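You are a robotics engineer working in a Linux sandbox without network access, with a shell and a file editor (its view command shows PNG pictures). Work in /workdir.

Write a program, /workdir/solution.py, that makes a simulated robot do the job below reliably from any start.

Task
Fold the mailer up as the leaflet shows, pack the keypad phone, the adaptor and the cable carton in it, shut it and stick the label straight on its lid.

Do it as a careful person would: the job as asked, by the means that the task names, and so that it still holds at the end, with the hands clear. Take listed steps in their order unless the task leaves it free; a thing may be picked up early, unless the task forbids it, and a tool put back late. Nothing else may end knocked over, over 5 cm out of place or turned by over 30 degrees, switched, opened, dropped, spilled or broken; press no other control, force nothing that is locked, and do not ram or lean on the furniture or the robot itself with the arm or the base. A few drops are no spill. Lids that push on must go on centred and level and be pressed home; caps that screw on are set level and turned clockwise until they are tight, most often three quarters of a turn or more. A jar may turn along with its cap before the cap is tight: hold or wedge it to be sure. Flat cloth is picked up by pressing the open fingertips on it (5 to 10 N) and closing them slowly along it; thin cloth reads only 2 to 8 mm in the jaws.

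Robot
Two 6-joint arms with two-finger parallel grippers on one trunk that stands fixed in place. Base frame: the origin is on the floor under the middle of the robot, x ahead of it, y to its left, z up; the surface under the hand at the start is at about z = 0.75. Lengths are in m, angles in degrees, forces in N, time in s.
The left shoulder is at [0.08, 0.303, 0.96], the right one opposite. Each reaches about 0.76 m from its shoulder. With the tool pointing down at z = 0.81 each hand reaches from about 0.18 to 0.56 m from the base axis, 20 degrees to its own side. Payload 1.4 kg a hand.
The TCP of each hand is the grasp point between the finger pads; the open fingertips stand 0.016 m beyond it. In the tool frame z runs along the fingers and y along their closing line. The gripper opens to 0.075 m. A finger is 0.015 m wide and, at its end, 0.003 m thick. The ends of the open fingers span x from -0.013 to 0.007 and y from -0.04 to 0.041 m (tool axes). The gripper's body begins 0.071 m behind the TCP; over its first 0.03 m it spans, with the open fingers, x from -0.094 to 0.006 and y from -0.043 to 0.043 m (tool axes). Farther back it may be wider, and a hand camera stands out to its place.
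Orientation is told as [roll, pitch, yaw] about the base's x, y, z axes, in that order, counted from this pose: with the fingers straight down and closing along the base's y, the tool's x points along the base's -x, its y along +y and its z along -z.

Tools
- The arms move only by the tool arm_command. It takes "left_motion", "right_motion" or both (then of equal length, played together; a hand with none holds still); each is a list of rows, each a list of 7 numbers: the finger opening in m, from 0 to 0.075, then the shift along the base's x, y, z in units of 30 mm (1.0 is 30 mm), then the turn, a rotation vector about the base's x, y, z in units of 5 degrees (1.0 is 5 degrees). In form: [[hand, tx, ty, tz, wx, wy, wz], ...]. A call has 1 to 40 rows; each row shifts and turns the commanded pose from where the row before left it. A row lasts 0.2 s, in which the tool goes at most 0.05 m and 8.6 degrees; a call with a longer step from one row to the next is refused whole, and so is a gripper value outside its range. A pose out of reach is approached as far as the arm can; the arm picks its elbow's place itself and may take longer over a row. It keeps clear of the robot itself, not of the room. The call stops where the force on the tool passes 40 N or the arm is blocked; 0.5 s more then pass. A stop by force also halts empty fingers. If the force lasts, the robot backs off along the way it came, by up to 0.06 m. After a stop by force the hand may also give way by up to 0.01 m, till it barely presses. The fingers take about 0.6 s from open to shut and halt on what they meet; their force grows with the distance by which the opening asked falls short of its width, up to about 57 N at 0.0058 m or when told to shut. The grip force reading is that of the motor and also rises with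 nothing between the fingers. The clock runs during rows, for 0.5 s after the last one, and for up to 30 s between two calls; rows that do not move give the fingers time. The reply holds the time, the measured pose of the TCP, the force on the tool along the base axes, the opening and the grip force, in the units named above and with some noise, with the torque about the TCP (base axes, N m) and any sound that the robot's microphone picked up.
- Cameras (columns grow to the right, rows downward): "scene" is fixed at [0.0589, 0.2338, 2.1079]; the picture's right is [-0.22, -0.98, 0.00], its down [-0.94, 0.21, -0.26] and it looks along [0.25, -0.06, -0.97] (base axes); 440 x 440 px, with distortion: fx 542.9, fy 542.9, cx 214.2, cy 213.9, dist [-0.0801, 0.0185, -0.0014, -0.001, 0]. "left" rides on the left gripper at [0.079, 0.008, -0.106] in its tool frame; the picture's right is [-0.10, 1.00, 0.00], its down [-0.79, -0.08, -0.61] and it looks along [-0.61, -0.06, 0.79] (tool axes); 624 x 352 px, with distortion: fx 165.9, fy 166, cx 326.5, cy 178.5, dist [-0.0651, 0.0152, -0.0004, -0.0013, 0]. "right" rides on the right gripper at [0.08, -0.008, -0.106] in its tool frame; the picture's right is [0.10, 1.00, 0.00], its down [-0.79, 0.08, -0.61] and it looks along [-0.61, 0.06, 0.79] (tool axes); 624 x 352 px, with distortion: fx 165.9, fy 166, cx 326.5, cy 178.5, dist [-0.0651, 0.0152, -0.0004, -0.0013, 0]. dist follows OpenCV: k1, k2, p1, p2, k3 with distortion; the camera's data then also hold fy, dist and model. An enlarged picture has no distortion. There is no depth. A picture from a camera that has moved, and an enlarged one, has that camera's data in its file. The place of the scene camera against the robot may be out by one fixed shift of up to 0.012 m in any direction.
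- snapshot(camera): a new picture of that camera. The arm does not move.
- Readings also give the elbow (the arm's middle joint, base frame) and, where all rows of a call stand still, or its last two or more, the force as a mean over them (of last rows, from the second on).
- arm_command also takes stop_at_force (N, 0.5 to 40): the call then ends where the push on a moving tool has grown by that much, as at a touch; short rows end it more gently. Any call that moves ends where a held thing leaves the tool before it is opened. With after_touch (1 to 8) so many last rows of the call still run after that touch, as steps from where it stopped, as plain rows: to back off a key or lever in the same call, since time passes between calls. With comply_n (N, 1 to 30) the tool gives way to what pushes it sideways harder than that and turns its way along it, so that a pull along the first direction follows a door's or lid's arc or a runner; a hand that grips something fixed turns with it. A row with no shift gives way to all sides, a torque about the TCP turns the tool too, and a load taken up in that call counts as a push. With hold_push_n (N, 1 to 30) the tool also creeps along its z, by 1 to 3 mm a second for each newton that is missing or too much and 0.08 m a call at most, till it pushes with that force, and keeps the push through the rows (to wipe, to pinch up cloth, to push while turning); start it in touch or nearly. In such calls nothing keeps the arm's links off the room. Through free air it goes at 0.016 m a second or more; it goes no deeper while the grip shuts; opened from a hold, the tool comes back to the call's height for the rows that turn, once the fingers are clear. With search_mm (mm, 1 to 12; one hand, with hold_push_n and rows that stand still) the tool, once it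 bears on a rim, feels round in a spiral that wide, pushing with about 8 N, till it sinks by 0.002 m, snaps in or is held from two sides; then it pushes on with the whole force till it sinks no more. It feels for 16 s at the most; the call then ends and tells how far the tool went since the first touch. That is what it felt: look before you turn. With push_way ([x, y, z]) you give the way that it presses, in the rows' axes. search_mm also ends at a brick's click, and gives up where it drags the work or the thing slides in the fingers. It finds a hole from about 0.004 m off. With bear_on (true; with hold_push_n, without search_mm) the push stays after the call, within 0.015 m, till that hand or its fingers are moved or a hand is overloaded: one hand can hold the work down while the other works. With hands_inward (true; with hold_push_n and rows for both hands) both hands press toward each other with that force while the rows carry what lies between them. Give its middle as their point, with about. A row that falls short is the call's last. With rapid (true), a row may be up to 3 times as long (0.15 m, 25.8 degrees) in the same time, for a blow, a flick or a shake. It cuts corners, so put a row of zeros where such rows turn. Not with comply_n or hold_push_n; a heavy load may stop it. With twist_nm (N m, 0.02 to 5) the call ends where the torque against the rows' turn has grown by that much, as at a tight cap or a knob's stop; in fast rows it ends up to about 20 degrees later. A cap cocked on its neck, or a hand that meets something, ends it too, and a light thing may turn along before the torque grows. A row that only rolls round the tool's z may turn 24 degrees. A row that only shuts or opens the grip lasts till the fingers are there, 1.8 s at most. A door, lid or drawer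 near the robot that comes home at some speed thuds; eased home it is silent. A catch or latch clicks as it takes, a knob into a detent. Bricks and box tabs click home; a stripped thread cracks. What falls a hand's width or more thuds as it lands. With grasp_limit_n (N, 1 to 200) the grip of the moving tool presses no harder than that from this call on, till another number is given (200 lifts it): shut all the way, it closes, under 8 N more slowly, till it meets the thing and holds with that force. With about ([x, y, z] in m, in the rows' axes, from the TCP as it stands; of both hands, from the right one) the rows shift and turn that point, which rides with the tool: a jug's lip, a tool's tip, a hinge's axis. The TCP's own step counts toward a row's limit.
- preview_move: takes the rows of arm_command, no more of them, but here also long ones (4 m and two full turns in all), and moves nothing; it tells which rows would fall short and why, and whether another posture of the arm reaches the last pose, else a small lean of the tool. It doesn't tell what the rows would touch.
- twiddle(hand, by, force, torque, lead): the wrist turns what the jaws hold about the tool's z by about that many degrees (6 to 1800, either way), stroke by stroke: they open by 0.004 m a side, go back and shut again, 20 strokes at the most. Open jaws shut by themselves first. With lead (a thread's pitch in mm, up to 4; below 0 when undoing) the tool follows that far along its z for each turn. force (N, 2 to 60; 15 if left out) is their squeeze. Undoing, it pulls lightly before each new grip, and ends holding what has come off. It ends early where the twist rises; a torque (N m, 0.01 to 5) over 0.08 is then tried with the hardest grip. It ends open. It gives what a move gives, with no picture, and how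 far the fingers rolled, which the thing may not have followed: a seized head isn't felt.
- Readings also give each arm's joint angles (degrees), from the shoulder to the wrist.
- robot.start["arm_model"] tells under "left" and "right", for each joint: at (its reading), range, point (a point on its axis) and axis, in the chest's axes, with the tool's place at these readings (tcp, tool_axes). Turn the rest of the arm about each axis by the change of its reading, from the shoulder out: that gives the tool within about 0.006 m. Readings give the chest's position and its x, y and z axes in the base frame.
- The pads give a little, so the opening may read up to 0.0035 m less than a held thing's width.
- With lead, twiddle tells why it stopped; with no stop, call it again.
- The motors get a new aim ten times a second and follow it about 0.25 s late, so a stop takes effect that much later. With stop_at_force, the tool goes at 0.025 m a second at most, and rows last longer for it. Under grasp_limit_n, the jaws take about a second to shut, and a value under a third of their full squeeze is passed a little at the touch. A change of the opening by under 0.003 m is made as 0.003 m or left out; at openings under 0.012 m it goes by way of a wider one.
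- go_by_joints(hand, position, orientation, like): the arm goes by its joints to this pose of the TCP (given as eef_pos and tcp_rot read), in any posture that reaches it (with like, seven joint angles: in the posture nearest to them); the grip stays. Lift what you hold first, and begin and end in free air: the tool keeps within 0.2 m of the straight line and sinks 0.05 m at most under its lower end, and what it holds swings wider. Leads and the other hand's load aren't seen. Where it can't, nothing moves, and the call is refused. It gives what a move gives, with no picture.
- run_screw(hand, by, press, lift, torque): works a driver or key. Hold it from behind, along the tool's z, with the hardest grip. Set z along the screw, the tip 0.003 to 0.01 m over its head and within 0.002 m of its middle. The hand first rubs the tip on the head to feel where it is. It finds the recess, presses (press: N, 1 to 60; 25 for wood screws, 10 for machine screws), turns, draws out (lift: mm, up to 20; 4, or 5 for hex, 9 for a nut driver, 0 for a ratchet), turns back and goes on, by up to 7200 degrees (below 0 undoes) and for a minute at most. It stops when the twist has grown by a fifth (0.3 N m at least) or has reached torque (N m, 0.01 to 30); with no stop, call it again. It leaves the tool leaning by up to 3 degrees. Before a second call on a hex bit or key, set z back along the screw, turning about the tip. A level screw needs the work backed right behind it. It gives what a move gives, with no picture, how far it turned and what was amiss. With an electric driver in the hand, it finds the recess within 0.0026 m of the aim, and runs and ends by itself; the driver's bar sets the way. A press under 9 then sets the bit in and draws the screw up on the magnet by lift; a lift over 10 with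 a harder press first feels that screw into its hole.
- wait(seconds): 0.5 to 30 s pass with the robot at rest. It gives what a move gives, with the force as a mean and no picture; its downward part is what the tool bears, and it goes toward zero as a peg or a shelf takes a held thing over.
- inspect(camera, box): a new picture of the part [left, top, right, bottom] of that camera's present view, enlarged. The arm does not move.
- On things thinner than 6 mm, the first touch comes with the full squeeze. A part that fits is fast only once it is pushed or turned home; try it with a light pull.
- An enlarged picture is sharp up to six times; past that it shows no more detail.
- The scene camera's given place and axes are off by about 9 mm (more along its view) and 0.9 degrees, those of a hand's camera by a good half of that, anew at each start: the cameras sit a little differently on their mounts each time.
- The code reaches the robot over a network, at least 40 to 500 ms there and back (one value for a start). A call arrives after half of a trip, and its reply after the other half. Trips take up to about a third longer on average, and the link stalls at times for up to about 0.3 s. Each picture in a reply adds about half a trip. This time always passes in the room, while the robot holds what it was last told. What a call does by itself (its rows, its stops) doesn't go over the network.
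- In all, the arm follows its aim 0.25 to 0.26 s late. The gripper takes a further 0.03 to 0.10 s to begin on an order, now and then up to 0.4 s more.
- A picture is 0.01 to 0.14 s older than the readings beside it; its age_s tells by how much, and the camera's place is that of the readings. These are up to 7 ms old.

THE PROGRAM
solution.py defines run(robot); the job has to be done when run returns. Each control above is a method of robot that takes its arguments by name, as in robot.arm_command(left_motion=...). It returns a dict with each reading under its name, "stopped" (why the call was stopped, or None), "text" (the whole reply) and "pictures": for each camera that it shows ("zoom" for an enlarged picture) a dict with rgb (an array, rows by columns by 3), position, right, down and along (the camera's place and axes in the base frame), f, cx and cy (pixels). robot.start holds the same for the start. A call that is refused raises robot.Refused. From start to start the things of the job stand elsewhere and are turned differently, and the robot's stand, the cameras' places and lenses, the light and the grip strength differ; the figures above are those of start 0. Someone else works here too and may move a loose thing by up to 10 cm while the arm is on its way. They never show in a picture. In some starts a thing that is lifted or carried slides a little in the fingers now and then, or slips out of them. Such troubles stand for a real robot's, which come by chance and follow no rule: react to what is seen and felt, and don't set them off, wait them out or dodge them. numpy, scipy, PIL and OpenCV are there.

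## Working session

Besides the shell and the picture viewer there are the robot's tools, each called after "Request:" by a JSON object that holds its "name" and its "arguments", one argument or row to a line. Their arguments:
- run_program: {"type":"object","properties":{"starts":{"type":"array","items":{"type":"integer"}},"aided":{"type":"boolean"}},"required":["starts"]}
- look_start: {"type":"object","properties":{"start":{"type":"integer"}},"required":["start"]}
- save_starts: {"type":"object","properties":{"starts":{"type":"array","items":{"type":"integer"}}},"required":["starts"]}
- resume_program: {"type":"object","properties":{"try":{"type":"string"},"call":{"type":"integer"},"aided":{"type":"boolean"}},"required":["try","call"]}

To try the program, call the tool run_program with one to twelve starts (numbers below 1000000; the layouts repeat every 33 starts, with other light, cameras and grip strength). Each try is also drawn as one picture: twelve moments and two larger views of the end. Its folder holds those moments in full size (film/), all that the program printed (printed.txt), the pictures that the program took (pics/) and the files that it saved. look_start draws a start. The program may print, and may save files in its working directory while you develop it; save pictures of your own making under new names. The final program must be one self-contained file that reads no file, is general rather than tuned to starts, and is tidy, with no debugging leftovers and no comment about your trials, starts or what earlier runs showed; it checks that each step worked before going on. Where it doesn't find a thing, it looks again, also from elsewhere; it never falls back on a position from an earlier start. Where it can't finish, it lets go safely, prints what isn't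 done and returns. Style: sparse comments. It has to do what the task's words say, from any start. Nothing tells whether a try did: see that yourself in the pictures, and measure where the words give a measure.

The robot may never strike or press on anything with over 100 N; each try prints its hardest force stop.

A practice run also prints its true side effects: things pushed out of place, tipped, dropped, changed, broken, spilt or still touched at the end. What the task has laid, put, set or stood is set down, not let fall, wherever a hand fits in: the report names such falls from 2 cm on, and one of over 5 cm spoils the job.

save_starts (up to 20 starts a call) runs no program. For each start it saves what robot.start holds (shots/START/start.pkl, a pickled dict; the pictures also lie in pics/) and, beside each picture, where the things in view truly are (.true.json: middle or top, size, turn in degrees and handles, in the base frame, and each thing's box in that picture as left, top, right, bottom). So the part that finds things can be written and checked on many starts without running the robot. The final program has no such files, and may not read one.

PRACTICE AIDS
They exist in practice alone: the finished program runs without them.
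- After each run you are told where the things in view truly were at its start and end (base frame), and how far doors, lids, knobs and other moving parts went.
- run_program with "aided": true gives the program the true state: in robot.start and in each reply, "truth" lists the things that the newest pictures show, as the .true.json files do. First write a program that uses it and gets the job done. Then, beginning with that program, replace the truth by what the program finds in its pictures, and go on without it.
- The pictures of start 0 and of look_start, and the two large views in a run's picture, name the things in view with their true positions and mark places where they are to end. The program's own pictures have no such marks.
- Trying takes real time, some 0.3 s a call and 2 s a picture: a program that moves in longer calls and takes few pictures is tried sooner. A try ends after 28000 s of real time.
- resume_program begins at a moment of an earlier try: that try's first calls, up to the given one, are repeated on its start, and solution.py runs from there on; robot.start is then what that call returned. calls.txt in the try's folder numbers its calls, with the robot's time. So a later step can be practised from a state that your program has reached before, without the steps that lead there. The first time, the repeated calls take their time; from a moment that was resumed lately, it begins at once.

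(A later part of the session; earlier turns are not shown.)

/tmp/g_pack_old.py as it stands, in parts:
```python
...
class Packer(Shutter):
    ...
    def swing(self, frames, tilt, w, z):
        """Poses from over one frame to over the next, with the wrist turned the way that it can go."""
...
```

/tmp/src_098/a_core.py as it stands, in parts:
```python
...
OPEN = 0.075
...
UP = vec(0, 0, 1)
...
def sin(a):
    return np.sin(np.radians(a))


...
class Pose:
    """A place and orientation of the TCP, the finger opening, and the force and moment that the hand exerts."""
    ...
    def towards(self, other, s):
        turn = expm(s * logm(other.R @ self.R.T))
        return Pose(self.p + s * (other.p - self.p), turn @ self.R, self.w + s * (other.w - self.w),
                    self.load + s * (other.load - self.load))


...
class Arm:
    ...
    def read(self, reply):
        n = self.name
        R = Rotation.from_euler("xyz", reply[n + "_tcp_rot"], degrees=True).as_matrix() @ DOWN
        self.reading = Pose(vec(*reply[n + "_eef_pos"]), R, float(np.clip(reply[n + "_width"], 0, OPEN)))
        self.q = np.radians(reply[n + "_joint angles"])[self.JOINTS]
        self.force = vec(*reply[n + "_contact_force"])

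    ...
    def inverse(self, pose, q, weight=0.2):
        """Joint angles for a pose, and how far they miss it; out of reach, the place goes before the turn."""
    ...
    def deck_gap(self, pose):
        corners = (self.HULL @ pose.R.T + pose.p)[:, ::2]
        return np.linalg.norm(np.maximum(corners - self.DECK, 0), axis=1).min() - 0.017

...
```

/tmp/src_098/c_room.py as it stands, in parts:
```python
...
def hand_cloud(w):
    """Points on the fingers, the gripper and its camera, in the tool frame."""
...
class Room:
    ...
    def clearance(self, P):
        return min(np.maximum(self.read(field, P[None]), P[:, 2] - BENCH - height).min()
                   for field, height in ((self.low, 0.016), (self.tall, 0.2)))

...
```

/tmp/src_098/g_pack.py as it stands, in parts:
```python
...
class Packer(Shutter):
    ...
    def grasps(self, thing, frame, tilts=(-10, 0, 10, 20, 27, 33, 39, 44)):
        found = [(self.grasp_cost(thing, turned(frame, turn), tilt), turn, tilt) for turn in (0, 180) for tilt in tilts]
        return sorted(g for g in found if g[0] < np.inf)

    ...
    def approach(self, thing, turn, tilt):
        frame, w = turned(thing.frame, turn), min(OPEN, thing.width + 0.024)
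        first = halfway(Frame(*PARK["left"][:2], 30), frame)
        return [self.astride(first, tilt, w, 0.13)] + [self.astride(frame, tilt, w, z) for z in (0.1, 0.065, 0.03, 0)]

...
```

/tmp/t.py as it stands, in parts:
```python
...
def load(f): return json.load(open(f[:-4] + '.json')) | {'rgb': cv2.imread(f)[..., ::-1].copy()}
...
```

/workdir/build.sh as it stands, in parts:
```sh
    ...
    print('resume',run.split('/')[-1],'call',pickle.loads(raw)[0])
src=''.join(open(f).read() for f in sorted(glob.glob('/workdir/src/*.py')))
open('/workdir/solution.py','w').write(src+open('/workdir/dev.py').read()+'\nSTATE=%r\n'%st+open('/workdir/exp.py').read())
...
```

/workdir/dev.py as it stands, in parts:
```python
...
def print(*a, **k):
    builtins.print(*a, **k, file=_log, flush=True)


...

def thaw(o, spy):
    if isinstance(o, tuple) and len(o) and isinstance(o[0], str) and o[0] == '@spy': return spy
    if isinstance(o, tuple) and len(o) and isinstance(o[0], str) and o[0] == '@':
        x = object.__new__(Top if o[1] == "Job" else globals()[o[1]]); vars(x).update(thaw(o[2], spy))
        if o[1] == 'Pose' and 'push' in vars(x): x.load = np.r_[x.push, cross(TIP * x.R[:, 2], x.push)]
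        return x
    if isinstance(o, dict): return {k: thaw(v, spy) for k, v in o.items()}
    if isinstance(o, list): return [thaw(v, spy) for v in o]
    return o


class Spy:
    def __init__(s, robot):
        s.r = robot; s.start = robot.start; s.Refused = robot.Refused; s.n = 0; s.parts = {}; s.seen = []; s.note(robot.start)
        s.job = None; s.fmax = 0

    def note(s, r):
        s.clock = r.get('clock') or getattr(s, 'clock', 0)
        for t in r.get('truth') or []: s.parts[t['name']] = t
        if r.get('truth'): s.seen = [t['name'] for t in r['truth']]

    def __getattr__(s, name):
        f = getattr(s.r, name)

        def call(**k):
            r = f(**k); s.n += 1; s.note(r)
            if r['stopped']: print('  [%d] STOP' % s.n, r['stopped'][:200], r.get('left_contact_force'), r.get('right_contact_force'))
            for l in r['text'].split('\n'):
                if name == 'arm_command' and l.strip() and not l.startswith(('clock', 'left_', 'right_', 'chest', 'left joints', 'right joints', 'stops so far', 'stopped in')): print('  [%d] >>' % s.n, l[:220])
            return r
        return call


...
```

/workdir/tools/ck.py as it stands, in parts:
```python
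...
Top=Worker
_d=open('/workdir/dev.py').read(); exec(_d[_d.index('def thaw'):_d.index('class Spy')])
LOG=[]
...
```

```bash
cd /workdir && cat > tools/thawed.py <<'EOF'
import sys,os,pickle
os.makedirs('/tmp/thaw',exist_ok=True); os.chdir('/tmp/thaw')
import glob
exec(''.join(open(f).read() for f in sorted(glob.glob('/workdir/src/*.py'))))
np.set_printoptions(precision=3,suppress=True,linewidth=200)
_d=open('/workdir/dev.py').read()
Top=Worker
exec(_d[_d.index('def thaw'):_d.index('class Spy')])
def job(run,ck):
    n,fr,parts=pickle.load(open(f'/workdir/runs/{run}/ck_{ck}.pkl','rb'))
    j=thaw(fr,None); j.eyes.rig=j.rig; j.arm=j.rig.arm
    return j,parts
EOF
cat > /tmp/t1.py <<'EOF'
exec(open('/workdir/tools/thawed.py').read())
j,parts=job('098_start169','survey')
t=j.things[0]; arm=j.arm['left']
print(j.grasps(t,t.frame))
for turn,tilt in ((0,10),(0,0),(0,-10),(180,10)):
    *swing,high,low,down=j.approach(t,turn,tilt)
    turns=(arm.aim,*swing); q=arm.q
    print(turn,tilt,[p.p for p in turns])
    for s in np.arange(1,16)/15:
        k,part=divmod(np.interp(s,(0,1),(0,len(turns)-1.0001)),1)
        p=arm.aim.p+s*(swing[-1].p-arm.aim.p)+0.015*sin(180*s)*UP
        P=Pose(p,turns[int(k)].towards(turns[int(k)+1],part).R,swing[-1].w)
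        q,miss=arm.inverse(P,q); C=hand_cloud(OPEN)@P.R.T+P.p
        print('  %.2f miss %.4f room %.3f deck %.3f'%(s,miss,j.room.clearance(C),arm.deck_gap(P)),np.degrees(q).round())
EOF
python /tmp/t1.py; grep -A22 "\.plan" runs/096_start4/log.txt | cut -c1-150
```

```text
[(np.float64(0.7346938775510203), 0, 20), (np.float64(2.4693877551020407), 0, 10), (np.float64(5.224489795918367), 0, 0), (np.float64(9.0), 0, -10)]
0 10 [array([0.23, 0.55, 0.98]), array([0.232, 0.399, 0.901]), array([0.236, 0.249, 0.871])]
  0.07 miss 0.0000 room 0.010 deck 0.127 [-51.  11.  93.  74.  90. -18.]
  0.13 miss 0.0000 room 0.005 deck 0.122 [-49.   7.  99.  72.  90. -14.]
  0.20 miss 0.0000 room 0.001 deck 0.117 [-47.   2. 105.  69.  90.  -9.]
  0.27 miss 0.0000 room 0.004 deck 0.112 [-44.  -2. 110.  67.  90.  -4.]
  0.33 miss 0.0000 room 0.017 deck 0.107 [-41.  -6. 115.  65.  90.   1.]
  0.40 miss 0.0000 room 0.028 deck 0.100 [-37. -10. 119.  63.  91.   7.]
  0.47 miss 0.0000 room 0.035 deck 0.094 [-33. -13. 124.  61.  92.  13.]
  0.53 miss 0.0000 room 0.048 deck 0.087 [-29. -16. 127.  59.  93.  20.]
  0.60 miss 0.0000 room 0.054 deck 0.079 [-24. -18. 130.  59.  95.  27.]
  0.67 miss 0.0000 room 0.069 deck 0.072 [-19. -19. 133.  58.  96.  35.]
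  0.73 miss 0.0000 room 0.088 deck 0.063 [-13. -20. 135.  57.  97.  43.]
  0.80 miss 0.0000 room 0.107 deck 0.055 [ -7. -20. 138.  56.  98.  52.]
  0.87 miss 0.0000 room 0.109 deck 0.047 [ -1. -19. 139.  54.  99.  60.]
  0.93 miss 0.0000 room 0.099 deck 0.040 [  5. -17. 141.  53.  99.  69.]
  1.00 miss 0.0000 room 0.104 deck 0.033 [ 12. -15. 142.  51. 100.  77.]
0 0 [array([0.23, 0.55, 0.98]), array([0.234, 0.401, 0.901]), array([0.237, 0.252, 0.871])]
  0.07 miss 0.0000 room 0.010 deck 0.127 [-51.  12.  92.  76.  90. -18.]
  0.13 miss 0.0000 room 0.006 deck 0.122 [-49.   9.  97.  74.  90. -14.]
  0.20 miss 0.0000 room 0.001 deck 0.118 [-46.   6. 101.  73.  90.  -9.]
  0.27 miss 0.0000 room 0.005 deck 0.113 [-44.   3. 105.  71.  90.  -4.]
  0.33 miss 0.0000 room 0.016 deck 0.108 [-41.   1. 109.  70.  90.   1.]
  0.40 miss 0.0000 room 0.026 deck 0.102 [-38.  -2. 113.  69.  90.   6.]
  0.47 miss 0.0000 room 0.028 deck 0.096 [-35.  -4. 117.  67.  90.  12.]
  0.53 miss 0.0000 room 0.042 deck 0.089 [-32.  -7. 121.  66.  90.  18.]
  0.60 miss 0.0000 room 0.046 deck 0.081 [-28.  -8. 124.  64.  90.  24.]
  0.67 miss 0.0000 room 0.061 deck 0.074 [-23. -10. 127.  63.  90.  31.]
  0.73 miss 0.0000 room 0.078 deck 0.066 [-19. -11. 131.  61.  90.  38.]
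  0.80 miss 0.0000 room 0.096 deck 0.058 [-14. -12. 133.  59.  90.  45.]
  0.87 miss 0.0000 room 0.110 deck 0.050 [ -9. -12. 136.  56.  90.  52.]
  0.93 miss 0.0000 room 0.099 deck 0.042 [ -3. -12. 138.  54.  90.  60.]
  1.00 miss 0.0000 room 0.101 deck 0.036 [  2. -11. 140.  51.  90.  68.]
0 -10 [array([0.23, 0.55, 0.98]), array([0.236, 0.403, 0.901]), array([0.239, 0.255, 0.871])]
  0.07 miss 0.0000 room 0.010 deck 0.127 [-51.  13.  91.  77.  90. -18.]
  0.13 miss 0.0000 room 0.005 deck 0.123 [-48.  12.  94.  77.  90. -14.]
  0.20 miss 0.0000 room 0.000 deck 0.118 [-46.  10.  98.  76.  90.  -9.]
  0.27 miss 0.0000 room 0.005 deck 0.113 [-44.   8. 101.  76.  90.  -4.]
  0.33 miss 0.0000 room 0.012 deck 0.108 [-42.   7. 104.  76.  90.   0.]
  0.40 miss 0.0000 room 0.025 deck 0.103 [-39.   6. 107.  75.  89.   5.]
  0.47 miss 0.0000 room 0.018 deck 0.097 [-36.   4. 111.  74.  88.  10.]
  0.53 miss 0.0000 room 0.034 deck 0.090 [-34.   3. 114.  73.  87.  15.]
  0.60 miss 0.0000 room 0.044 deck 0.083 [-30.   1. 118.  70.  86.  21.]
  0.67 miss 0.0000 room 0.054 deck 0.075 [-27.  -1. 122.  68.  85.  27.]
  0.73 miss 0.0000 room 0.069 deck 0.067 [-23.  -2. 126.  65.  85.  33.]
  0.80 miss 0.0000 room 0.085 deck 0.059 [-19.  -4. 129.  62.  84.  39.]
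  0.87 miss 0.0000 room 0.102 deck 0.052 [-15.  -5. 132.  59.  83.  46.]
  0.93 miss 0.0000 room 0.099 deck 0.044 [-10.  -5. 135.  56.  82.  53.]
  1.00 miss 0.0000 room 0.098 deck 0.038 [ -6.  -5. 138.  52.  81.  60.]
180 10 [array([0.23, 0.55, 0.98]), array([0.232, 0.403, 0.901]), array([0.239, 0.255, 0.871])]
  0.07 miss 0.0000 room 0.009 deck 0.129 [-50.  11.  94.  75.  89. -29.]
  0.13 miss 0.0000 room 0.004 deck 0.128 [-47.   6. 100.  73.  87. -36.]
  0.20 miss 0.0000 room -0.001 deck 0.127 [-44.   2. 105.  71.  86. -43.]
  0.27 miss 0.0000 room 0.002 deck 0.122 [-41.  -2. 110.  70.  85. -49.]
  0.33 miss 0.0000 room 0.016 deck 0.114 [-37.  -6. 115.  69.  84. -55.]
  0.40 miss 0.0000 room 0.032 deck 0.105 [-33. -10. 119.  67.  82. -60.]
  0.47 miss 0.0000 room 0.055 deck 0.096 [-29. -13. 123.  66.  81. -66.]
  0.53 miss 0.0000 room 0.068 deck 0.088 [-24. -16. 127.  66.  81. -70.]
  0.60 miss 0.0000 room 0.060 deck 0.079 [-18. -18. 130.  65.  80. -74.]
  0.67 miss 0.0000 room 0.051 deck 0.071 [-12. -19. 133.  64.  80. -78.]
  0.73 miss 0.0000 room 0.058 deck 0.062 [ -6. -19. 135.  63.  80. -82.]
  0.80 miss 0.0000 room 0.074 deck 0.054 [  0. -19. 137.  61.  80. -85.]
  0.87 miss 0.0000 room 0.093 deck 0.047 [  7. -19. 139.  59.  80. -88.]
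  0.93 miss 0.0000 room 0.098 deck 0.042 [ 13. -17. 141.  57.  80. -92.]
  1.00 miss 0.0000 room 0.105 deck 0.039 [ 19. -15. 142.  54.  80. -95.]
   .plan 45.2 (0.365 0.030 20) (0.400 0.060 10) (0.395 0.050 10) (0.400 0.180 5) (0.400 0.060 5) (0.400 0.060 5) ['keypad phone', 'adaptor', 'cable ca
   .search keypad phone plain 0.95 (0.236 0.251 66) [ 3 -3  8] -1 t0
   .previews False
   .previews True
   .previews True
   .previews True
27 travel+21 L[393 58 103] F[1 -1 1] w71 m[-2 2 1] -1 
   .travel True
28 pick+5 L[392 59 68] F[0 -1 1] w71 m[-2 2 1] -1 
   .in_place True
30 follow+5 L[392 60 33] F[1 0 1] w71 m[-2 2 1] -1 
31 pick+11 L[392 60 15] F[1 1 2] w71 m[-2 2 1] -1 
32 pick+11 L[393 61 3] F[0 0 0] w71 m[-2 2 1] -1 
33 pick+14 L[394 61 2] F[0 0 3] w47 g25 m[-2 2 1] -1 
34 pick+16 L[393 59 69] F[1 0 -2] w47 g25 m[-2 2 1] -1 
   .pick True keypad phone (0, 10) w47
35 travel+21 L[439 10 63] F[0 1 -1] w47 g24 m[-2 2 1] -1 
   .travel True
36 follow+5 L[439 11 51] F[0 -1 -1] w47 g25 m[-2 2 1] -1 
37 follow+5 L[439 10 53] F[0 0 -2] w47 g25 m[-2 2 1] -1 
38 set_down+4 L[439 11 2] F[0 0 4] w47 g25 m[-2 2 1] -1 
39 set_down+7 L[439 11 3] F[0 -1 -1] w56 m[-2 2 1] -1 
40 set_down+8 L[438 8 65] F[0 0 -1] w56 m[-2 2 1] -1 
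```

```bash
cd /workdir && for d in runs/098_start*; do echo "== $(basename $d)"; grep -E "STOP|>>.*(reach|left the)|False|lidview|plan_tray|press_label|rejoin" $d/log.txt | grep -v -E "previews|see_front|front_stands" | cut -c1-175 | head -14; done 2>&1 | grep -v -A0 "^$" | head -190
```

```text
== 098_start118
  [36] STOP stopped in row 4 (left hand): the held thing left the tool; the commanded pose is now the measured one [-0.6, 1.0, -1.6] [-0.4, 0.5, -0.4]
   .pick False keypad phone (180, 33) w71
   .in_place False
   .pick False cable carton (0, 33) w66
   .plan_tray (0.405 -0.020 0)
  [269] STOP stopped in row 2 (left hand): the arm was blocked (hand on something outside); the commanded pose is now the measured one [1.0, -0.3, 0.1] [0.9, -0.7, 0.6]
   .rejoin left
  [488] STOP stopped in row 4 (left hand): the held thing left the tool; the commanded pose is now the measured one [-2.9, -0.2, -1.4] [-0.6, -0.3, 0.1]
   .pick False keypad phone (180, 33) w71
  [595] STOP stopped in row 4 (right hand): the held thing left the tool; the commanded pose is now the measured one [0.8, -0.1, -0.2] [-1.3, -0.1, -1.0]
   .lidview 0.80 0.89 [-5. -1.  0.] -3.0 [-6 -1 72] -2 t7
   .lidview 0.88 0.93 [-7. -3.  0.] -1.3 [-7 -1 72] -2 t7
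   .press_label [-1  0 64] 1 t3
== 098_start125
   .plan_tray (0.400 0.000 0)
  [167] >> right hand out of reach, approached as far as the arm can: row 16 (row 16: the arm would meet the robot's body; short by 0.006 m and 2.0 degrees)
  [168] >> right hand out of reach, approached as far as the arm can: row 1 (row 1: the arm would meet the robot's body; short by 0.02 m and 4.0 degrees)
  [169] >> right hand out of reach, approached as far as the arm can: row 1 (row 1: the arm would meet the robot's body; short by 0.024 m and 5.0 degrees)
  [177] STOP stopped in row 3 (right hand): the held thing left the tool; the commanded pose is now the measured one [0.6, -0.6, 1.9] [-0.3, 1.2, 0.2]
   .rejoin left
  [524] STOP stopped in row 6 (right hand): the held thing left the tool; the commanded pose is now the measured one [-0.6, 1.5, -0.2] [0.1, -0.2, 0.2]
   .lidview 0.69 0.89 [-4. -3.  0.] -3.9 [-5 -2 73] -3 t8
   .lidview 0.73 0.88 [-5. -5.  0.] -2.0 [-5 -3 73] -3 t8
   .press_label [-4  0 64] 0 t3
== 098_start132
   .plan_tray (0.400 0.100 5)
  [322] STOP stopped in row 3 (right hand): the force on the tool passed its limit at 40 N (the readings are from after the stop); the commanded pose is now the measured one [
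  [393] STOP stopped in row 4 (left hand): the held thing left the tool; the commanded pose is now the measured one [-1.1, -0.1, -0.2] [-0.2, 0.1, -0.1]
  [502] STOP stopped in row 6 (right hand): the held thing left the tool; the commanded pose is now the measured one [-0.3, 0.6, 0.8] [-1.3, -1.9, -0.2]
  [559] STOP stopped in row 2 (left hand): the held thing left the tool; the commanded pose is now the measured one [-0.3, -1.1, 0.5] [-0.1, 0.1, 0.4]
   .lidview 0.34 0.52 [-2. -2.  0.] -6.3 [-4 -3 72] -3 t7
   .lidview 0.89 0.94 [-4. -3.  0.] -1.9 [-4 -2 72] -3 t7
   .press_label [-1 -4 64] -3 t3
== 098_start168
   .plan_tray (0.400 0.040 0)
  [601] STOP stopped in row 4 (right hand): the held thing left the tool; the commanded pose is now the measured one [-0.4, 1.7, 0.6] [-0.2, -1.5, 1.6]
   .lidview 0.80 0.92 [-4. -0.  0.] -4.1 [-5  0 73] -3 t9
   .lidview 0.56 0.96 [-6. -3.  0.] -1.3 [-5  0 73] -3 t9
   .press_label [-4  0 64] 1 t3
== 098_start169
  [27] >> left hand out of reach, approached as far as the arm can: row 20 (row 20: the arm would meet the robot's body; short by 0.023 m and 2.0 degrees)
  [28] >> left hand out of reach, approached as far as the arm can: row 1 (row 1: the arm would meet the robot's body; short by 0.029 m and 2.0 degrees)
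   .travel False
  [29] >> left hand out of reach, approached as far as the arm can: row 1 (row 1: the arm would meet the robot's body; short by 0.009 m and 1.0 degrees)
  [30] >> left hand out of reach, approached as far as the arm can: row 1 (row 1: the arm would meet the robot's body; short by 0.029 m and 2.0 degrees)
   .in_place False
   .pick False keypad phone (0, 10) w71
  [39] >> left hand out of reach, approached as far as the arm can: row 20 (row 20: the arm would meet the robot's body; short by 0.023 m and 2.0 degrees)
  [40] >> left hand out of reach, approached as far as the arm can: row 1 (row 1: the arm would meet the robot's body; short by 0.027 m and 2.0 degrees)
   .travel False
  [41] >> left hand out of reach, approached as far as the arm can: row 1 (row 1: the arm would meet the robot's body; short by 0.008 m and 1.0 degrees)
  [42] >> left hand out of reach, approached as far as the arm can: row 1 (row 1: the arm would meet the robot's body; short by 0.028 m and 2.0 degrees)
   .in_place False
   .pick False keypad phone (0, 10) w70
== 098_start172
   .plan_tray (0.405 0.030 5)
  [253] STOP stopped in row 8 (right hand): the force on the tool passed its limit at 40 N (the readings are from after the stop); the commanded pose is now the measured one [
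   .lidview 0.69 0.91 [-6. -0.  0.] -3.8 [-7  1 74] -4 t10
   .lidview 0.67 0.87 [-8. -3.  0.] -2.7 [-7  1 74] -4 t10
   .press_label [-1  0 64] 0 t3
== 098_start173
   .plan_tray (0.410 0.020 0)
  [398] STOP stopped in row 5 (right hand): the force on the tool passed its limit at 40 N (the readings are from after the stop); the commanded pose is now the measured one [
   .rejoin right
  [528] STOP stopped in row 5 (right hand): the held thing left the tool; the commanded pose is now the measured one [0.1, 1.5, 0.6] [-0.6, -1.3, 1.4]
   .lidview 0.69 0.89 [-4.  1.  0.] -4.3 [-5  1 74] -2 t11
   .lidview 0.50 0.85 [-6. -3.  0.] -0.6 [-6  2 74] -2 t10
   .press_label [-5 -3 64] 2 t3
== 098_start177
   .plan_tray (0.400 0.060 5)
  [570] STOP stopped in row 2 (left hand): the held thing left the tool; the commanded pose is now the measured one [-1.3, -0.3, 2.9] [-0.2, 0.2, -0.8]
   .lidview 0.58 0.85 [-6.  1.  0.] -5.2 [-6  1 74] -3 t12
   .lidview 0.67 0.94 [-7. -3.  0.] -2.6 [-6  1 74] -3 t12
   .press_label [-3 -2 64] 4 t3
== 098_start180
   .plan_tray (0.395 0.060 5)
  [428] STOP stopped in row 4 (right hand): the held thing left the tool; the commanded pose is now the measured one [-0.9, -0.1, 1.0] [-3.7, 1.6, 0.5]
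  [500] STOP stopped in row 2 (left hand): the held thing left the tool; the commanded pose is now the measured one [-0.9, 0.0, 0.9] [0.3, -0.4, 0.2]
   .lidview 0.84 0.94 [-5. -1.  0.] -2.6 [-4 -1 73] -2 t8
   .lidview 0.72 0.87 [-6. -4.  0.] -1.7 [-5 -1 73] -2 t8
   .press_label [ 2 -4 64] -2 t3
== 098_start186
   .in_place False
   .pick False adaptor (180, 33) w62
  [77] STOP stopped in row 5 (left hand): the force on the tool passed its limit at 40 N (the readings are from after the stop); the commanded pose is now the measured one [0.
  [103] STOP stopped in row 5 (left hand): the force on the tool passed its limit at 40 N (the readings are from after the stop); the commanded pose is now the measured one [-
   .plan_tray (0.400 0.000 0)
  [246] STOP stopped in row 2 (left hand): the arm was blocked (hand on something outside); the commanded pose is now the measured one [1.1, -1.1, 1.7] [-0.3, 0.3, 1.3]
   .rejoin left
   .rejoin right
  [528] STOP stopped in row 8 (right hand): the held thing left the tool; the commanded pose is now the measured one [-0.1, 2.0, -0.9] [0.3, -0.7, 0.8]
   .lidview 0.83 0.89 [-3. -2.  0.] -3.8 [-4 -2 72] -3 t7
   .lidview 0.86 0.79 [-4. -2.  0.] -3.1 [-4 -2 72] -3 t6
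   .press_label [-3 -2 64] 0 t3
== 098_start187
   .plan_tray (0.410 -0.030 0)
  [504] STOP stopped in row 4 (right hand): the held thing left the tool; the commanded pose is now the measured one [0.9, 0.7, -1.0] [-0.7, -1.2, -0.9]
  [563] STOP stopped in row 2 (left hand): the held thing left the tool; the commanded pose is now the measured one [-0.5, -0.2, 1.4] [0.3, -0.2, -0.4]
   .lidview 0.84 0.92 [-2. -4.  0.] -4.6 [-2 -4 73] -5 t8
   .lidview 0.81 0.96 [-3. -5.  0.] -3.2 [-2 -4 73] -5 t8
   .press_label [-2 -3 64] -1 t3
== 098_start197
   .plan_tray (0.400 0.060 5)
  [434] STOP stopped in row 4 (right hand): the held thing left the tool; the commanded pose is now the measured one [0.0, -1.3, 0.0] [-0.1, -0.2, -2.0]
  [435] STOP stopped in row 1 (right hand): the held thing left the tool; the commanded pose is now the measured one [0.7, 1.1, 0.5] [-0.5, 0.0, 0.9]
   .lidview 0.84 0.92 [-7. -1.  0.] 1.9 [-6 -1 73] 2 t9
   .lidview 0.61 0.88 [-8. -5.  0.] 4.7 [-7 -1 73] 2 t9
   .press_label [-1 -1 64] 0 t3
```

```bash
cd /workdir && for s in 177 132 173 180; do echo "== $s"; sed -n '/#### shut/,$p' runs/098_start$s/log.txt | grep -E "see_label|lidview|press_label|track|measure|lay_label|^[0-9]+ seen" | cut -c1-150; done
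```

```text
== 177
602 lay_label+3 R[-14 -39 115] F[-2 0 4] w0 m[6 -3 1] -1 bw=91 fw=89 l=92 rbe=90 rfe=90 riw=97 rlwg=92 row=90 rwt=82 tf=88
603 lay_label+5 R[-24 -38 77] F[1 0 -2] w0 m[6 -3 1] -1 bw=91 fw=89 l=92 rbe=90 rfe=90 riw=97 rlwg=92 row=90 rwt=82 tf=88
   .lidview 0.58 0.85 [-6.  1.  0.] -5.2 [-6  1 74] -3 t12
   .lidview 0.67 0.94 [-7. -3.  0.] -2.6 [-6  1 74] -3 t12
   .see_label (array([-6.,  1.,  0.]), '-4.8') [-6  1 74] -3 t12
613 lay_label+13 R[-14 -41 75] F[-1 0 -1] w0 m[6 -3 1] -1 bw=91 fw=89 l=91 rbe=90 rfe=90 riw=97 rlwg=92 row=90 rwt=82 tf=88
   .see_label (array([0., 0., 0.]), '-0.5') [ 0  0 74] 1 t11
   .press_label [-3 -2 64] 4 t3
   .measure 0.38 (0.395 0.059 4) err [ 6 -3  1] -0 t0 {'back': 91.0, 'lid': 90.0} [91.0, 91.5, 89.4]
   track [395.  59.] 4.4 {} True
657 seen m[6 -3 1] -0 
   .see_label (array([-3., -2.,  0.]), '4.0') [-3 -2 64] 4 t3
== 132
591 lay_label+3 R[-19 -39 118] F[0 1 2] w0 m[2 -1 1] 0 bw=91 fw=89 l=92 rbe=90 rfe=90 riw=97 rlwg=91 row=90 rwt=83 tf=88
592 lay_label+5 R[-24 -38 78] F[0 0 -3] w0 m[2 -1 1] 0 bw=91 fw=89 l=92 rbe=90 rfe=90 riw=97 rlwg=91 row=90 rwt=83 tf=88
   .lidview 0.34 0.52 [-2. -2.  0.] -6.3 [-4 -3 72] -3 t7
   .lidview 0.89 0.94 [-4. -3.  0.] -1.9 [-4 -2 72] -3 t7
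   .see_label (array([-4., -2.,  0.]), '-1.9') [-4 -3 72] -3 t7
605 lay_label+13 R[-21 -36 76] F[-1 -1 1] w0 m[2 0 1] 0 bw=91 fw=89 l=91 rbe=90 rfe=90 riw=97 rlwg=91 row=90 rwt=83 tf=88
   .see_label (array([-2.,  2.,  0.]), '-0.3') [-2  1 73] -1 t7
614 lay_label+13 R[-20 -42 75] F[0 1 -1] w0 m[2 0 1] 0 bw=91 fw=89 l=91 rbe=90 rfe=90 riw=96 rlwg=91 row=90 rwt=83 tf=88
   .see_label (array([ 2., -2.,  0.]), '-1.4') [ 0 -4 72] -3 t6
   .press_label [-1 -4 64] -3 t3
   .measure 0.33 (0.372 0.126 8) err [ 2 -1  1] 0 t0 {'back': 91.0, 'lid': 90.0} [91.1, 91.5, 89.3]
   track [372. 126.] 7.6 {} True
661 seen m[2 -1 1] 0 lfe=90 low=90 lwt=83
   .see_label (array([-1., -6.,  0.]), '-1.7') [-1 -4 64] -3 t3
== 173
611 lay_label+3 R[-17 -36 116] F[-1 1 1] w0 m[-3 0 1] -0 bw=91 fw=89 l=91 rbe=90 rfe=90 riw=97 rlwg=92 row=90 rwt=83 tf=88
612 lay_label+5 R[-23 -38 77] F[1 0 -1] w0 m[-3 0 1] -0 bw=91 fw=89 l=91 rbe=90 rfe=90 riw=97 rlwg=92 row=90 rwt=83 tf=88
   .lidview 0.69 0.89 [-4.  1.  0.] -4.3 [-5  1 74] -2 t11
   .lidview 0.50 0.85 [-6. -3.  0.] -0.6 [-6  2 74] -2 t10
   .see_label (array([-4.,  2.,  0.]), '-4.1') [-6  2 74] -2 t10
622 lay_label+13 R[-19 -41 75] F[-1 0 1] w0 m[-2 0 1] -0 bw=91 fw=89 l=91 rbe=90 rfe=90 riw=97 rlwg=92 row=90 rwt=83 tf=88
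   .see_label (array([-2., -1.,  0.]), '-0.3') [-4 -2 73] 1 t9
   .press_label [-5 -3 64] 2 t3
   .measure 0.48 (0.385 0.065 8) err [-3  0  1] -1 t0 {'back': 91.0, 'lid': 91.0} [91.1, 91.5, 89.3]
   track [385.  65.] 7.6 {} True
667 seen m[-3 0 1] -1 
   .see_label (array([-5., -4.,  0.]), '1.3') [-5 -3 64] 2 t3
== 180
528 lay_label+3 R[-19 -36 119] F[0 0 2] w0 m[-3 1 1] -0 bw=91 fw=89 l=91 rbe=90 rfe=90 riw=95 rlwg=92 row=90 rwt=84 tf=88
529 lay_label+5 R[-24 -38 76] F[0 0 -2] w0 m[-3 1 1] -0 bw=91 fw=89 l=91 rbe=90 rfe=90 riw=95 rlwg=92 row=90 rwt=84 tf=88
   .lidview 0.84 0.94 [-5. -1.  0.] -2.6 [-4 -1 73] -2 t8
   .lidview 0.72 0.87 [-6. -4.  0.] -1.7 [-5 -1 73] -2 t8
   .see_label (array([-5., -1.,  0.]), '-2.6') [-5 -1 73] -2 t8
539 lay_label+13 R[-19 -36 75] F[-1 0 1] w0 m[-3 1 1] -0 bw=91 fw=89 l=91 rbe=90 rfe=90 riw=95 rlwg=92 row=90 rwt=84 tf=88
   .see_label (array([-2.,  2.,  0.]), '-0.4') [-2  2 73] 0 t9
545 lay_label+13 R[-18 -44 72] F[-1 1 -1] w0 m[-3 1 1] -0 bw=91 fw=89 l=91 rbe=90 rfe=90 riw=95 rlwg=92 row=90 rwt=84 tf=88
   .see_label (array([ 3., -3.,  0.]), '-1.6') [ 3 -3 73] -1 t7
   .press_label [ 2 -4 64] -2 t3
   .measure 0.42 (0.393 0.064 8) err [-3  1  1] 0 t0 {'back': 91.0, 'lid': 89.4} [91.0, 91.5, 89.4]
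   track [393.  64.] 7.6 {} True
589 seen m[-3 1 1] 0 
   .see_label (array([ 2., -4.,  0.]), '-1.8') [ 2 -4 64] -2 t3
```

```bash
cd /workdir && for p in "132 322" "172 253" "173 398" "186 77" "186 103"; do set -- $p; echo "== $1"; grep -B7 -A5 "\[$2\] STOP" runs/098_start$1/log.txt | cut -c1-185; done
```

```text
== 132
315 follow+5 L[0 83 111] F[-2 3 -2] w0 m[2 1 3] 1 t1 lbe=90 lfe=91 liw=10 llwg=6 low=90 lwt=11 rbe=90 rfe=90 row=2
316 follow+5 L[1 73 101] F[-4 3 1] w20 m[2 1 2] 1 t1 lbe=90 lfe=91 liw=14 llwg=6 low=90 lwt=36 rbe=90 rfe=90
317 follow+5 L[2 72 90] F[0 0 2] w48 m[2 1 2] 1 lbe=90 lfe=91 liw=12 llwg=6 low=90 lwt=56 rbe=90 rfe=90
318 follow+5 L[2 76 75] F[1 0 2] w68 m[3 1 2] 1 lbe=90 lfe=91 liw=12 llwg=6 low=90 lwt=74 rbe=90 rfe=90
319 follow+5 L[2 81 58] F[0 -1 3] w68 m[3 1 2] 1 lbe=89 lfe=91 liw=12 llwg=6 low=87 lwt=95 rbe=89 rfe=89
320 follow+5 L[3 85 44] F[0 -1 2] w64 m[3 1 1] 0 lbe=89 lfe=91 liw=31 llwg=6 low=88 lwt=92 rbe=89 rfe=89
321 roll_side+11 L[2 100 16] F[1 -2 2] w55 m[3 1 1] 1 lbe=89 lfe=89 liw=62 low=89 lwt=98 rbe=89 rfe=89
  [322] STOP stopped in row 3 (right hand): the force on the tool passed its limit at 40 N (the readings are from after the stop); the commanded pose is now the measured one [0.4, -0.9,
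323 recover+7 R[5 -89 8] F[1 1 13] w2 g57 m[3 0 2] 0 fw=87 lbe=90 lfe=90 liw=110 low=90 lwt=70 rbe=89 rfe=89
324 move+23 L[2 94 15] F[1 0 4] w8 g57 m[3 0 2] 1 fw=87 lbe=90 lfe=90 liw=110 low=90 lwt=70 rbe=89 rfe=89
324 roll_side+17 L[2 94 15] F[1 0 4] w8 g57 m[3 0 2] 1 fw=87 lbe=90 lfe=90 liw=110 low=90 lwt=70 rbe=89 rfe=89
325 roll_side+20 L[1 93 14] F[1 0 6] w9 g10 m[3 0 1] 1 fw=87 lbe=90 lfe=90 liw=110 low=90 lwt=71 rbe=89 rfe=89
  [326] >> heard: click, click
== 172
246 follow+5 R[18 -92 36] F[-2 -3 2] w0 m[11 6 2] 1 fw=87 lbe=90 lfe=90 rbe=100
247 follow+5 R[19 -80 34] F[-2 -3 1] w0 m[11 6 2] 1 bw=85 lbe=90 lfe=90 rbe=116
248 follow+5 R[27 -64 33] F[-2 -3 0] w0 m[11 6 2] 1 bw=85 lbe=90 lfe=90 rbe=139
249 follow+5 R[45 -55 35] F[-3 -2 1] w0 m[11 6 2] 1 bw=85 fw=87 lbe=90 lfe=90 rbe=164
250 fold_ear+14 R[ 0 -131 37] F[2 2 -2] w0 m[11 6 2] 1 lbe=90 lfe=90 rbe=84
251 fold_ear+15 R[-10 -150 118] F[0 1 -1] w0 m[11 6 2] 1 bw=85 fw=87 lbe=90 lfe=90 llwg=5
252 fold_ear+10 R[-100 -191 122] F[2 0 -1] w0 m[11 6 2] 1 bw=85 fw=87 lbe=90 lfe=90 llwg=5
  [253] STOP stopped in row 8 (right hand): the force on the tool passed its limit at 40 N (the readings are from after the stop); the commanded pose is now the measured one [0.0, 0.6, 
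254 recover+7 L[7 92 11] F[-4 1 23] w2 g57 m[12 6 2] 1 bw=85 fw=88 lbe=91 lfe=91
254 fold_ear+11 R[-81 -164 46] F[0 0 0] w0 m[12 6 2] 1 bw=85 fw=88 lbe=91 lfe=91
255 follow+5 R[-47 -132 30] F[-2 -2 0] w0 m[12 6 2] 1 fw=88 lbe=91 lfe=91 rbe=84 rfe=18
256 follow+5 R[-35 -120 35] F[-2 -1 0] w0 m[12 6 2] 1 fw=88 lbe=91 lfe=91 rbe=84 rfe=37
257 follow+5 R[-26 -107 36] F[-2 -2 0] w0 m[12 6 2] 1 fw=88 lbe=91 lfe=91 rbe=84 rfe=68
== 173
391 follow+5 R[3 -72 79] F[0 -1 0] w68 m[-5 4 1] 1 lbe=90 lfe=90 liw=99 low=90 lwt=81 rbe=90 rfe=90 riw=12 row=90 rwt=69
392 follow+5 R[3 -77 60] F[1 1 3] w68 m[-5 4 1] 1 lbe=90 lfe=90 liw=99 low=90 lwt=81 rbe=89 rfe=90 riw=12 row=86 rwt=93
393 follow+5 R[3 -81 46] F[1 2 4] w65 m[-5 4 1] 1 lbe=90 lfe=90 liw=99 low=90 lwt=81 rbe=89 rfe=89 riw=36 row=86 rwt=86
394 follow+5 R[3 -84 42] F[-1 0 2] w66 m[-5 4 1] 1 lbe=90 lfe=90 liw=99 low=90 lwt=81 rbe=89 rfe=89 riw=45 row=86 rwt=84
395 roll_side+11 R[2 -96 16] F[0 2 4] w55 m[-5 3 1] 1 lbe=90 lfe=90 liw=99 low=90 lwt=81 rbe=89 rfe=89 riw=64 row=89 rwt=98
396 roll_side+17 R[2 -89 17] F[1 3 2] w9 g58 m[-5 3 2] -0 lbe=90 lfe=90 liw=99 low=90 lwt=81 rbe=90 rfe=90 riw=111 row=90 rwt=69
397 roll_side+20 R[1 -89 16] F[3 2 6] w9 g10 m[-5 3 1] -0 lbe=90 lfe=90 liw=99 low=90 lwt=81 rbe=90 rfe=90 riw=110 row=90 rwt=70
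  [398] STOP stopped in row 5 (right hand): the force on the tool passed its limit at 40 N (the readings are from after the stop); the commanded pose is now the measured one [-0.1, 0.1,
  [398] >> heard: click, click
399 recover+7 L[-8 97 5] F[-3 1 14] w8 g59 m[-5 3 2] 1 lbe=90 lfe=90 liw=99 low=90 lwt=82 rbe=90 rfe=90 riw=98 row=90 rwt=82
399 roll_side+21 R[2 -89 7] F[1 1 0] w10 g5 m[-5 3 2] 1 lbe=90 lfe=90 liw=99 low=90 lwt=82 rbe=90 rfe=90 riw=98 row=90 rwt=82
400 roll_side+22 R[-1 -91 4] F[-2 1 14] w9 g59 m[-5 3 2] 1 lbe=90 lfe=90 liw=99 low=90 lwt=82 rbe=90 rfe=90 riw=98 row=90 rwt=83
401 roll_side+23 R[-1 -91 4] F[-2 1 14] w9 g59 m[-4 3 2] 1 lbe=90 lfe=90 liw=99 low=90 lwt=82 rbe=90 rfe=90 riw=98 row=90 rwt=83
== 186
72 pick+14 L[104 220 6] F[1 1 3] w38 g21 m[0 -2 1] 0 
73 pick+16 L[103 220 66] F[-1 -1 -1] w38 g20 m[0 -2 1] 0 
   .pick True adaptor (180, 33) w38
74 travel+23 L[-107 363 63] F[1 -2 -1] w38 g21 m[0 -2 1] 0 
   .travel True
75 follow+5 L[-108 362 50] F[0 0 1] w38 g21 m[0 -2 1] 0 
76 follow+5 L[-108 362 54] F[-1 -1 -1] w38 g20 m[0 -2 1] 0 
  [77] STOP stopped in row 5 (left hand): the force on the tool passed its limit at 40 N (the readings are from after the stop); the commanded pose is now the measured one [0.3, -0.2, 1
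78 recover+7 R[-187 -384 214] F[1 -1 0] w75 m[0 -2 1] 0 
78 set_down+4 L[-110 363 5] F[0 -1 0] w38 g21 m[0 -2 1] 0 
79 set_down+10 L[-106 362 4] F[-4 -1 6] w47 m[0 -2 1] 0 
80 set_down+11 L[-106 362 66] F[0 0 -1] w47 m[0 -2 1] 0 
   .set_down True adaptor [-112  354   11] -110 t0
== 186
98 pick+14 L[161 285 8] F[2 -2 5] w41 g20 m[0 -2 1] 0 
99 pick+16 L[161 284 66] F[-3 2 -1] w41 g21 m[0 -2 1] 0 
   .pick True cable carton (0, 33) w41
100 travel+23 L[133 344 66] F[0 0 1] w41 g21 m[0 -2 1] 0 
   .travel True
101 follow+5 L[131 345 52] F[0 -1 -1] w41 g21 m[0 -2 1] 0 
102 follow+5 L[131 344 52] F[-1 1 -1] w41 g21 m[0 -2 1] 0 
  [103] STOP stopped in row 5 (left hand): the force on the tool passed its limit at 40 N (the readings are from after the stop); the commanded pose is now the measured one [-0.8, -0.5,
104 recover+7 R[-187 -383 214] F[-1 1 -1] w75 m[0 -2 1] 0 
104 set_down+4 L[133 344 6] F[-1 0 0] w41 g21 m[0 -2 1] 0 
105 set_down+10 L[133 343 5] F[-2 -1 6] w51 m[0 -2 1] 0 
106 set_down+11 L[132 343 64] F[-3 1 -1] w51 m[0 -2 1] 0 
   .set_down True cable carton [131 344   9] 175 t0
```

```bash
cd /workdir && for d in runs/09[5678]_start*; do [ -f $d/log.txt ] && grep -q "press_label" $d/log.txt && echo "$(basename $d) $(grep -E '\.see_label|\.press_label' $d/log.txt | tail -3 | sed 's/array//; s/  */ /g; s/\.see_label//; s/\.press_label/=>/' | tr '\n' '|')"; done; sed -n '/lay_label+13/,$p' runs/098_start177/log.txt | cut -c1-70 | head -24
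```

```text
095_start115   (([2., 1., 0.]), '-1.2') [ 0 2 72] -2 t4| => [ 1 1 64] -1 t3|  (([1., 1., 0.]), '-1.9') [ 1 1 64] -1 t3|
095_start117   (([1., 0., 0.]), '-0.8') [-4 -3 73] -1 t8| => [-4 -2 64] -2 t3|  (([-4., -3., 0.]), '-1.6') [-4 -2 64] -2 t3|
095_start122   (([0., 1., 0.]), '-0.4') [ 0 1 73] -1 t9| => [-1 0 64] -1 t3|  (([-1., 1., 0.]), '-0.6') [-1 0 64] -1 t3|
095_start126   (([ 2., -3., 0.]), '-1.2') [ 0 -3 72] -1 t5| => [ 0 -3 64] -1 t3|  (([ 1., -4., 0.]), '-1.4') [ 0 -3 64] -1 t3|
095_start128   (([-1., 1., 0.]), '-0.5') [-3 -1 74] -1 t10| => [-3 -2 64] -1 t3|  (([-19., -2., 0.]), '-1.2') [-3 -2 64] -1 t3|
095_start129   (([ 3., -3., 0.]), '-1.2') [ 2 -2 72] -1 t5| => [ 2 -3 64] -1 t3|  (([ 2., -4., 0.]), '-0.5') [ 2 -3 64] -1 t3|
095_start130   (([-1., 0., 0.]), '-0.5') [-1 0 74] 0 t10| => [-2 -2 64] 1 t3|  (([-3., -1., 0.]), '-0.5') [-2 -2 64] 1 t3|
095_start17   (([1., 0., 0.]), '-1.4') [ 0 1 72] -2 t6| => [-1 0 64] -2 t3|  (([-0., 0., 0.]), '-2.6') [-1 0 64] -2 t3|
095_start2   (([-1., 1., 0.]), '-0.5') [-3 1 73] 1 t8| => [-3 -2 64] 1 t3|  (([-2., -2., 0.]), '1.1') [-3 -2 64] 1 t3|
096_start138   (([-1., 1., 0.]), '-0.7') [-3 0 74] 1 t10| => [-2 -2 64] 1 t3|  (([-3., -2., 0.]), '1.4') [-2 -2 64] 1 t3|
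096_start141   (([2., 0., 0.]), '-0.3') [ 0 -1 73] 2 t8| => [ 0 -1 64] 1 t3|  (([ 1., -3., 0.]), '2.0') [ 0 -1 64] 1 t3|
096_start145   (([ 4., -4., 0.]), '-2.2') [ 1 -4 73] -2 t7| => [ 1 -4 64] -1 t3|  (([ 2., -4., 0.]), '-1.2') [ 1 -4 64] -1 t3|
096_start146   (([-1., -2., 0.]), '-0.7') [-2 -2 72] 0 t7| => [-2 -2 64] 0 t3|  (([-3., -3., 0.]), '-0.3') [-2 -2 64] 0 t3|
096_start151   (([ 1., -2., 0.]), '-0.7') [ 0 -2 72] 0 t5| => [ 1 -3 64] 0 t3|  (([ 0., -4., 0.]), '0.1') [ 1 -3 64] 0 t3|
096_start152   (([ 3., -4., 0.]), '-1.4') [ 0 -5 72] -2 t5| => [ 0 -5 64] -2 t3|  (([ 1., -6., 0.]), '-0.8') [ 0 -5 64] -2 t3|
096_start160   (([ 2., -4., 0.]), '-1.3') [ 1 -5 73] -1 t7| => [ 1 -6 64] -1 t3|  (([ 1., -7., 0.]), '-1.3') [ 1 -6 64] -1 t3|
096_start4   (([ 3., -2., 0.]), '-1.2') [ 1 -2 73] -1 t7| => [ 0 -2 64] 0 t3|  (([ 0., -3., 0.]), '-0.3') [ 0 -2 64] 0 t3|
097_start100   (([ 1., -1., 0.]), '-0.7') [ 0 -1 72] -1 t7| => [ 0 -2 64] -1 t3|  (([-0., -2., 0.]), '-0.5') [ 0 -2 64] -1 t3|
097_start104   (([ 2., -3., 0.]), '-1.0') [-2 -6 71] -1 t4| => [-2 -6 64] 0 t3|  (([-2., -7., 0.]), '-0.4') [-2 -6 64] 0 t3|
097_start109   (([ 3., -3., 0.]), '-1.6') [ 0 -4 72] -2 t6| => [-1 -5 64] -3 t3|  (([-0., -5., 0.]), '-2.5') [-1 -5 64] -3 t3|
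097_start113   (([-0., 2., 0.]), '-1.0') [-2 1 73] 0 t8| => [-3 -2 64] 1 t3|  (([-3., -2., 0.]), '1.7') [-3 -2 64] 1 t3|
097_start118   (([ 1., -1., 0.]), '-1.2') [-1 -2 72] -1 t6| => [-1 -2 64] -1 t3|  (([-1., -2., 0.]), '-1.0') [-1 -2 64] -1 t3|
097_start123   (([-1., 0., 0.]), '-0.3') [-1 0 72] 0 t6| => [-1 -1 64] 0 t3|  (([-1., -1., 0.]), '0.4') [-1 -1 64] 0 t3|
097_start124   (([-0., 0., 0.]), '-0.7') [-3 -1 73] 1 t8| => [-4 -2 64] 1 t3|  (([-3., -3., 0.]), '1.2') [-4 -2 64] 1 t3|
097_start134   (([-2., 1., 0.]), '-0.3') [-3 0 74] -2 t11| => [-3 -2 64] 0 t3|  (([-4., -2., 0.]), '-0.4') [-3 -2 64] 0 t3|
097_start143   (([-2., 3., 0.]), '1.8') [-5 1 73] 2 t9| => [-7 -1 64] 4 t2|  (([-7., -3., 0.]), '4.4') [-7 -1 64] 4 t2|
097_start153   (([ 2., -3., 0.]), '-0.8') [-2 -4 71] -1 t1| => [-4 -5 64] -1 t3|  (([-3., -5., 0.]), '-0.3') [-4 -5 64] -1 t3|
098_start118   (([-0., 2., 0.]), '-0.5') [-2 3 73] 0 t8| => [-1 0 64] 1 t3|  (([-2., -0., 0.]), '1.3') [-1 0 64] 1 t3|
098_start125   (([-1., 2., 0.]), '-0.5') [-4 2 73] 1 t10| => [-4 0 64] 0 t3|  (([-3., -1., 0.]), '0.0') [-4 0 64] 0 t3|
098_start132   (([ 2., -2., 0.]), '-1.4') [ 0 -4 72] -3 t6| => [-1 -4 64] -3 t3|  (([-1., -6., 0.]), '-1.7') [-1 -4 64] -3 t3|
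098_start168   (([-2., 2., 0.]), '-0.3') [-4 2 73] 1 t9| => [-4 0 64] 1 t3|  (([-4., -1., 0.]), '0.7') [-4 0 64] 1 t3|
098_start172   (([-1., 1., 0.]), '-0.6') [-2 1 73] -1 t8| => [-1 0 64] 0 t3|  (([-1., 0., 0.]), '-0.1') [-1 0 64] 0 t3|
098_start173   (([-2., -1., 0.]), '-0.3') [-4 -2 73] 1 t9| => [-5 -3 64] 2 t3|  (([-5., -4., 0.]), '1.3') [-5 -3 64] 2 t3|
098_start177   (([0., 0., 0.]), '-0.5') [ 0 0 74] 1 t11| => [-3 -2 64] 4 t3|  (([-3., -2., 0.]), '4.0') [-3 -2 64] 4 t3|
098_start180   (([ 3., -3., 0.]), '-1.6') [ 3 -3 73] -1 t7| => [ 2 -4 64] -2 t3|  (([ 2., -4., 0.]), '-1.8') [ 2 -4 64] -2 t3|
098_start186   (([-1., 1., 0.]), '-0.4') [-2 0 72] 0 t7| => [-3 -2 64] 0 t3|  (([-3., -2., 0.]), '-0.2') [-3 -2 64] 0 t3|
098_start187   (([-0., -0., 0.]), '-0.7') [-2 -1 73] -1 t8| => [-2 -3 64] -1 t3|  (([-1., -3., 0.]), '-0.7') [-2 -3 64] -1 t3|
098_start197   (([1., 0., 0.]), '-0.8') [ 1 0 74] -1 t9| => [-1 -1 64] 0 t3|  (([-2., -1., 0.]), '0.5') [-1 -1 64] 0 t3|
613 lay_label+13 R[-14 -41 75] F[-1 0 -1] w0 m[6 -3 1] -1 bw=91 fw=89 
614 follow+5 R[-13 -39 77] F[-1 -1 3] w0 m[6 -3 1] -1 bw=91 fw=89 l=91
615 follow+5 R[-13 -39 77] F[-1 -1 1] w0 m[6 -3 1] -1 bw=91 fw=89 l=91
616 follow+5 R[-13 -39 77] F[0 0 2] w0 m[6 -3 1] -1 bw=91 fw=89 l=91 r
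617 follow+5 R[-13 -40 77] F[1 1 1] w0 m[6 -3 1] -1 bw=91 fw=89 l=91 r
   .fit_label (0.396 0.059 4) 0.0665 0.59
   .see_label (array([0., 0., 0.]), '-0.5') [ 0  0 74] 1 t11
619 press_lab+3 L[14 33 148] F[-1 1 0] w0 m[6 -3 1] -1 bw=91 fw=89 l=9
620 follow+5 L[13 32 76] F[0 0 0] w0 m[6 -3 1] -1 fw=89 llwg=92 lwt=82
621 dab+3 L[10 32 72] F[0 0 -1] w0 m[6 -3 1] -1 liw=97 llwg=92 lwt=82 
622 dab+3 L[2 13 72] F[0 0 -1] w0 m[6 -3 1] -1 bw=91 fw=89 lwt=82 l=92
623 dab+3 L[16 -6 74] F[0 0 -2] w0 m[6 -3 1] -1 bw=91 fw=89 l=92 rbe=9
624 press_lab+7 L[-3 -5 68] F[0 0 14] w0 m[6 -3 1] -1 bw=91 fw=89 l=92
625 press_lab+9 R[-10 -40 83] F[-2 0 0] w16 m[6 -3 1] -1 bw=91 fw=89 l
626 press_lab+10 R[-40 -73 81] F[1 1 -1] w16 m[6 -3 1] -1 bw=91 fw=89 
627 press_lab+11 R[-56 -105 125] F[0 1 -2] w16 m[6 -3 1] -1 bw=91 fw=8
   ~park r[ 3  8 -1]
629 press_lab+13 L[-1 -7 72] F[0 0 -2] w0 m[6 -3 1] -1 bw=91 fw=89 liw
630 dab+3 L[-29 30 77] F[0 0 -1] w0 m[5 -3 1] -1 bw=91 fw=89 lbe=90 lf
631 dab+3 L[-14 30 73] F[-1 1 -3] w0 m[5 -3 1] -1 bw=91 fw=89 lbe=90 l
632 dab+3 L[1 31 77] F[1 0 0] w0 m[5 -3 1] -1 bw=91 fw=89 lbe=90 lfe=9
633 dab+3 L[15 30 75] F[0 -1 -2] w0 m[5 -3 1] -1 bw=91 fw=89 lbe=90 lf
634 dab+3 L[27 29 74] F[-1 0 -2] w0 m[5 -3 1] -1 bw=91 fw=89 lbe=90 lf
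635 dab+3 L[23 16 73] F[0 0 -2] w0 m[5 -3 1] -1 bw=91 fw=89 lbe=90 lfe
```

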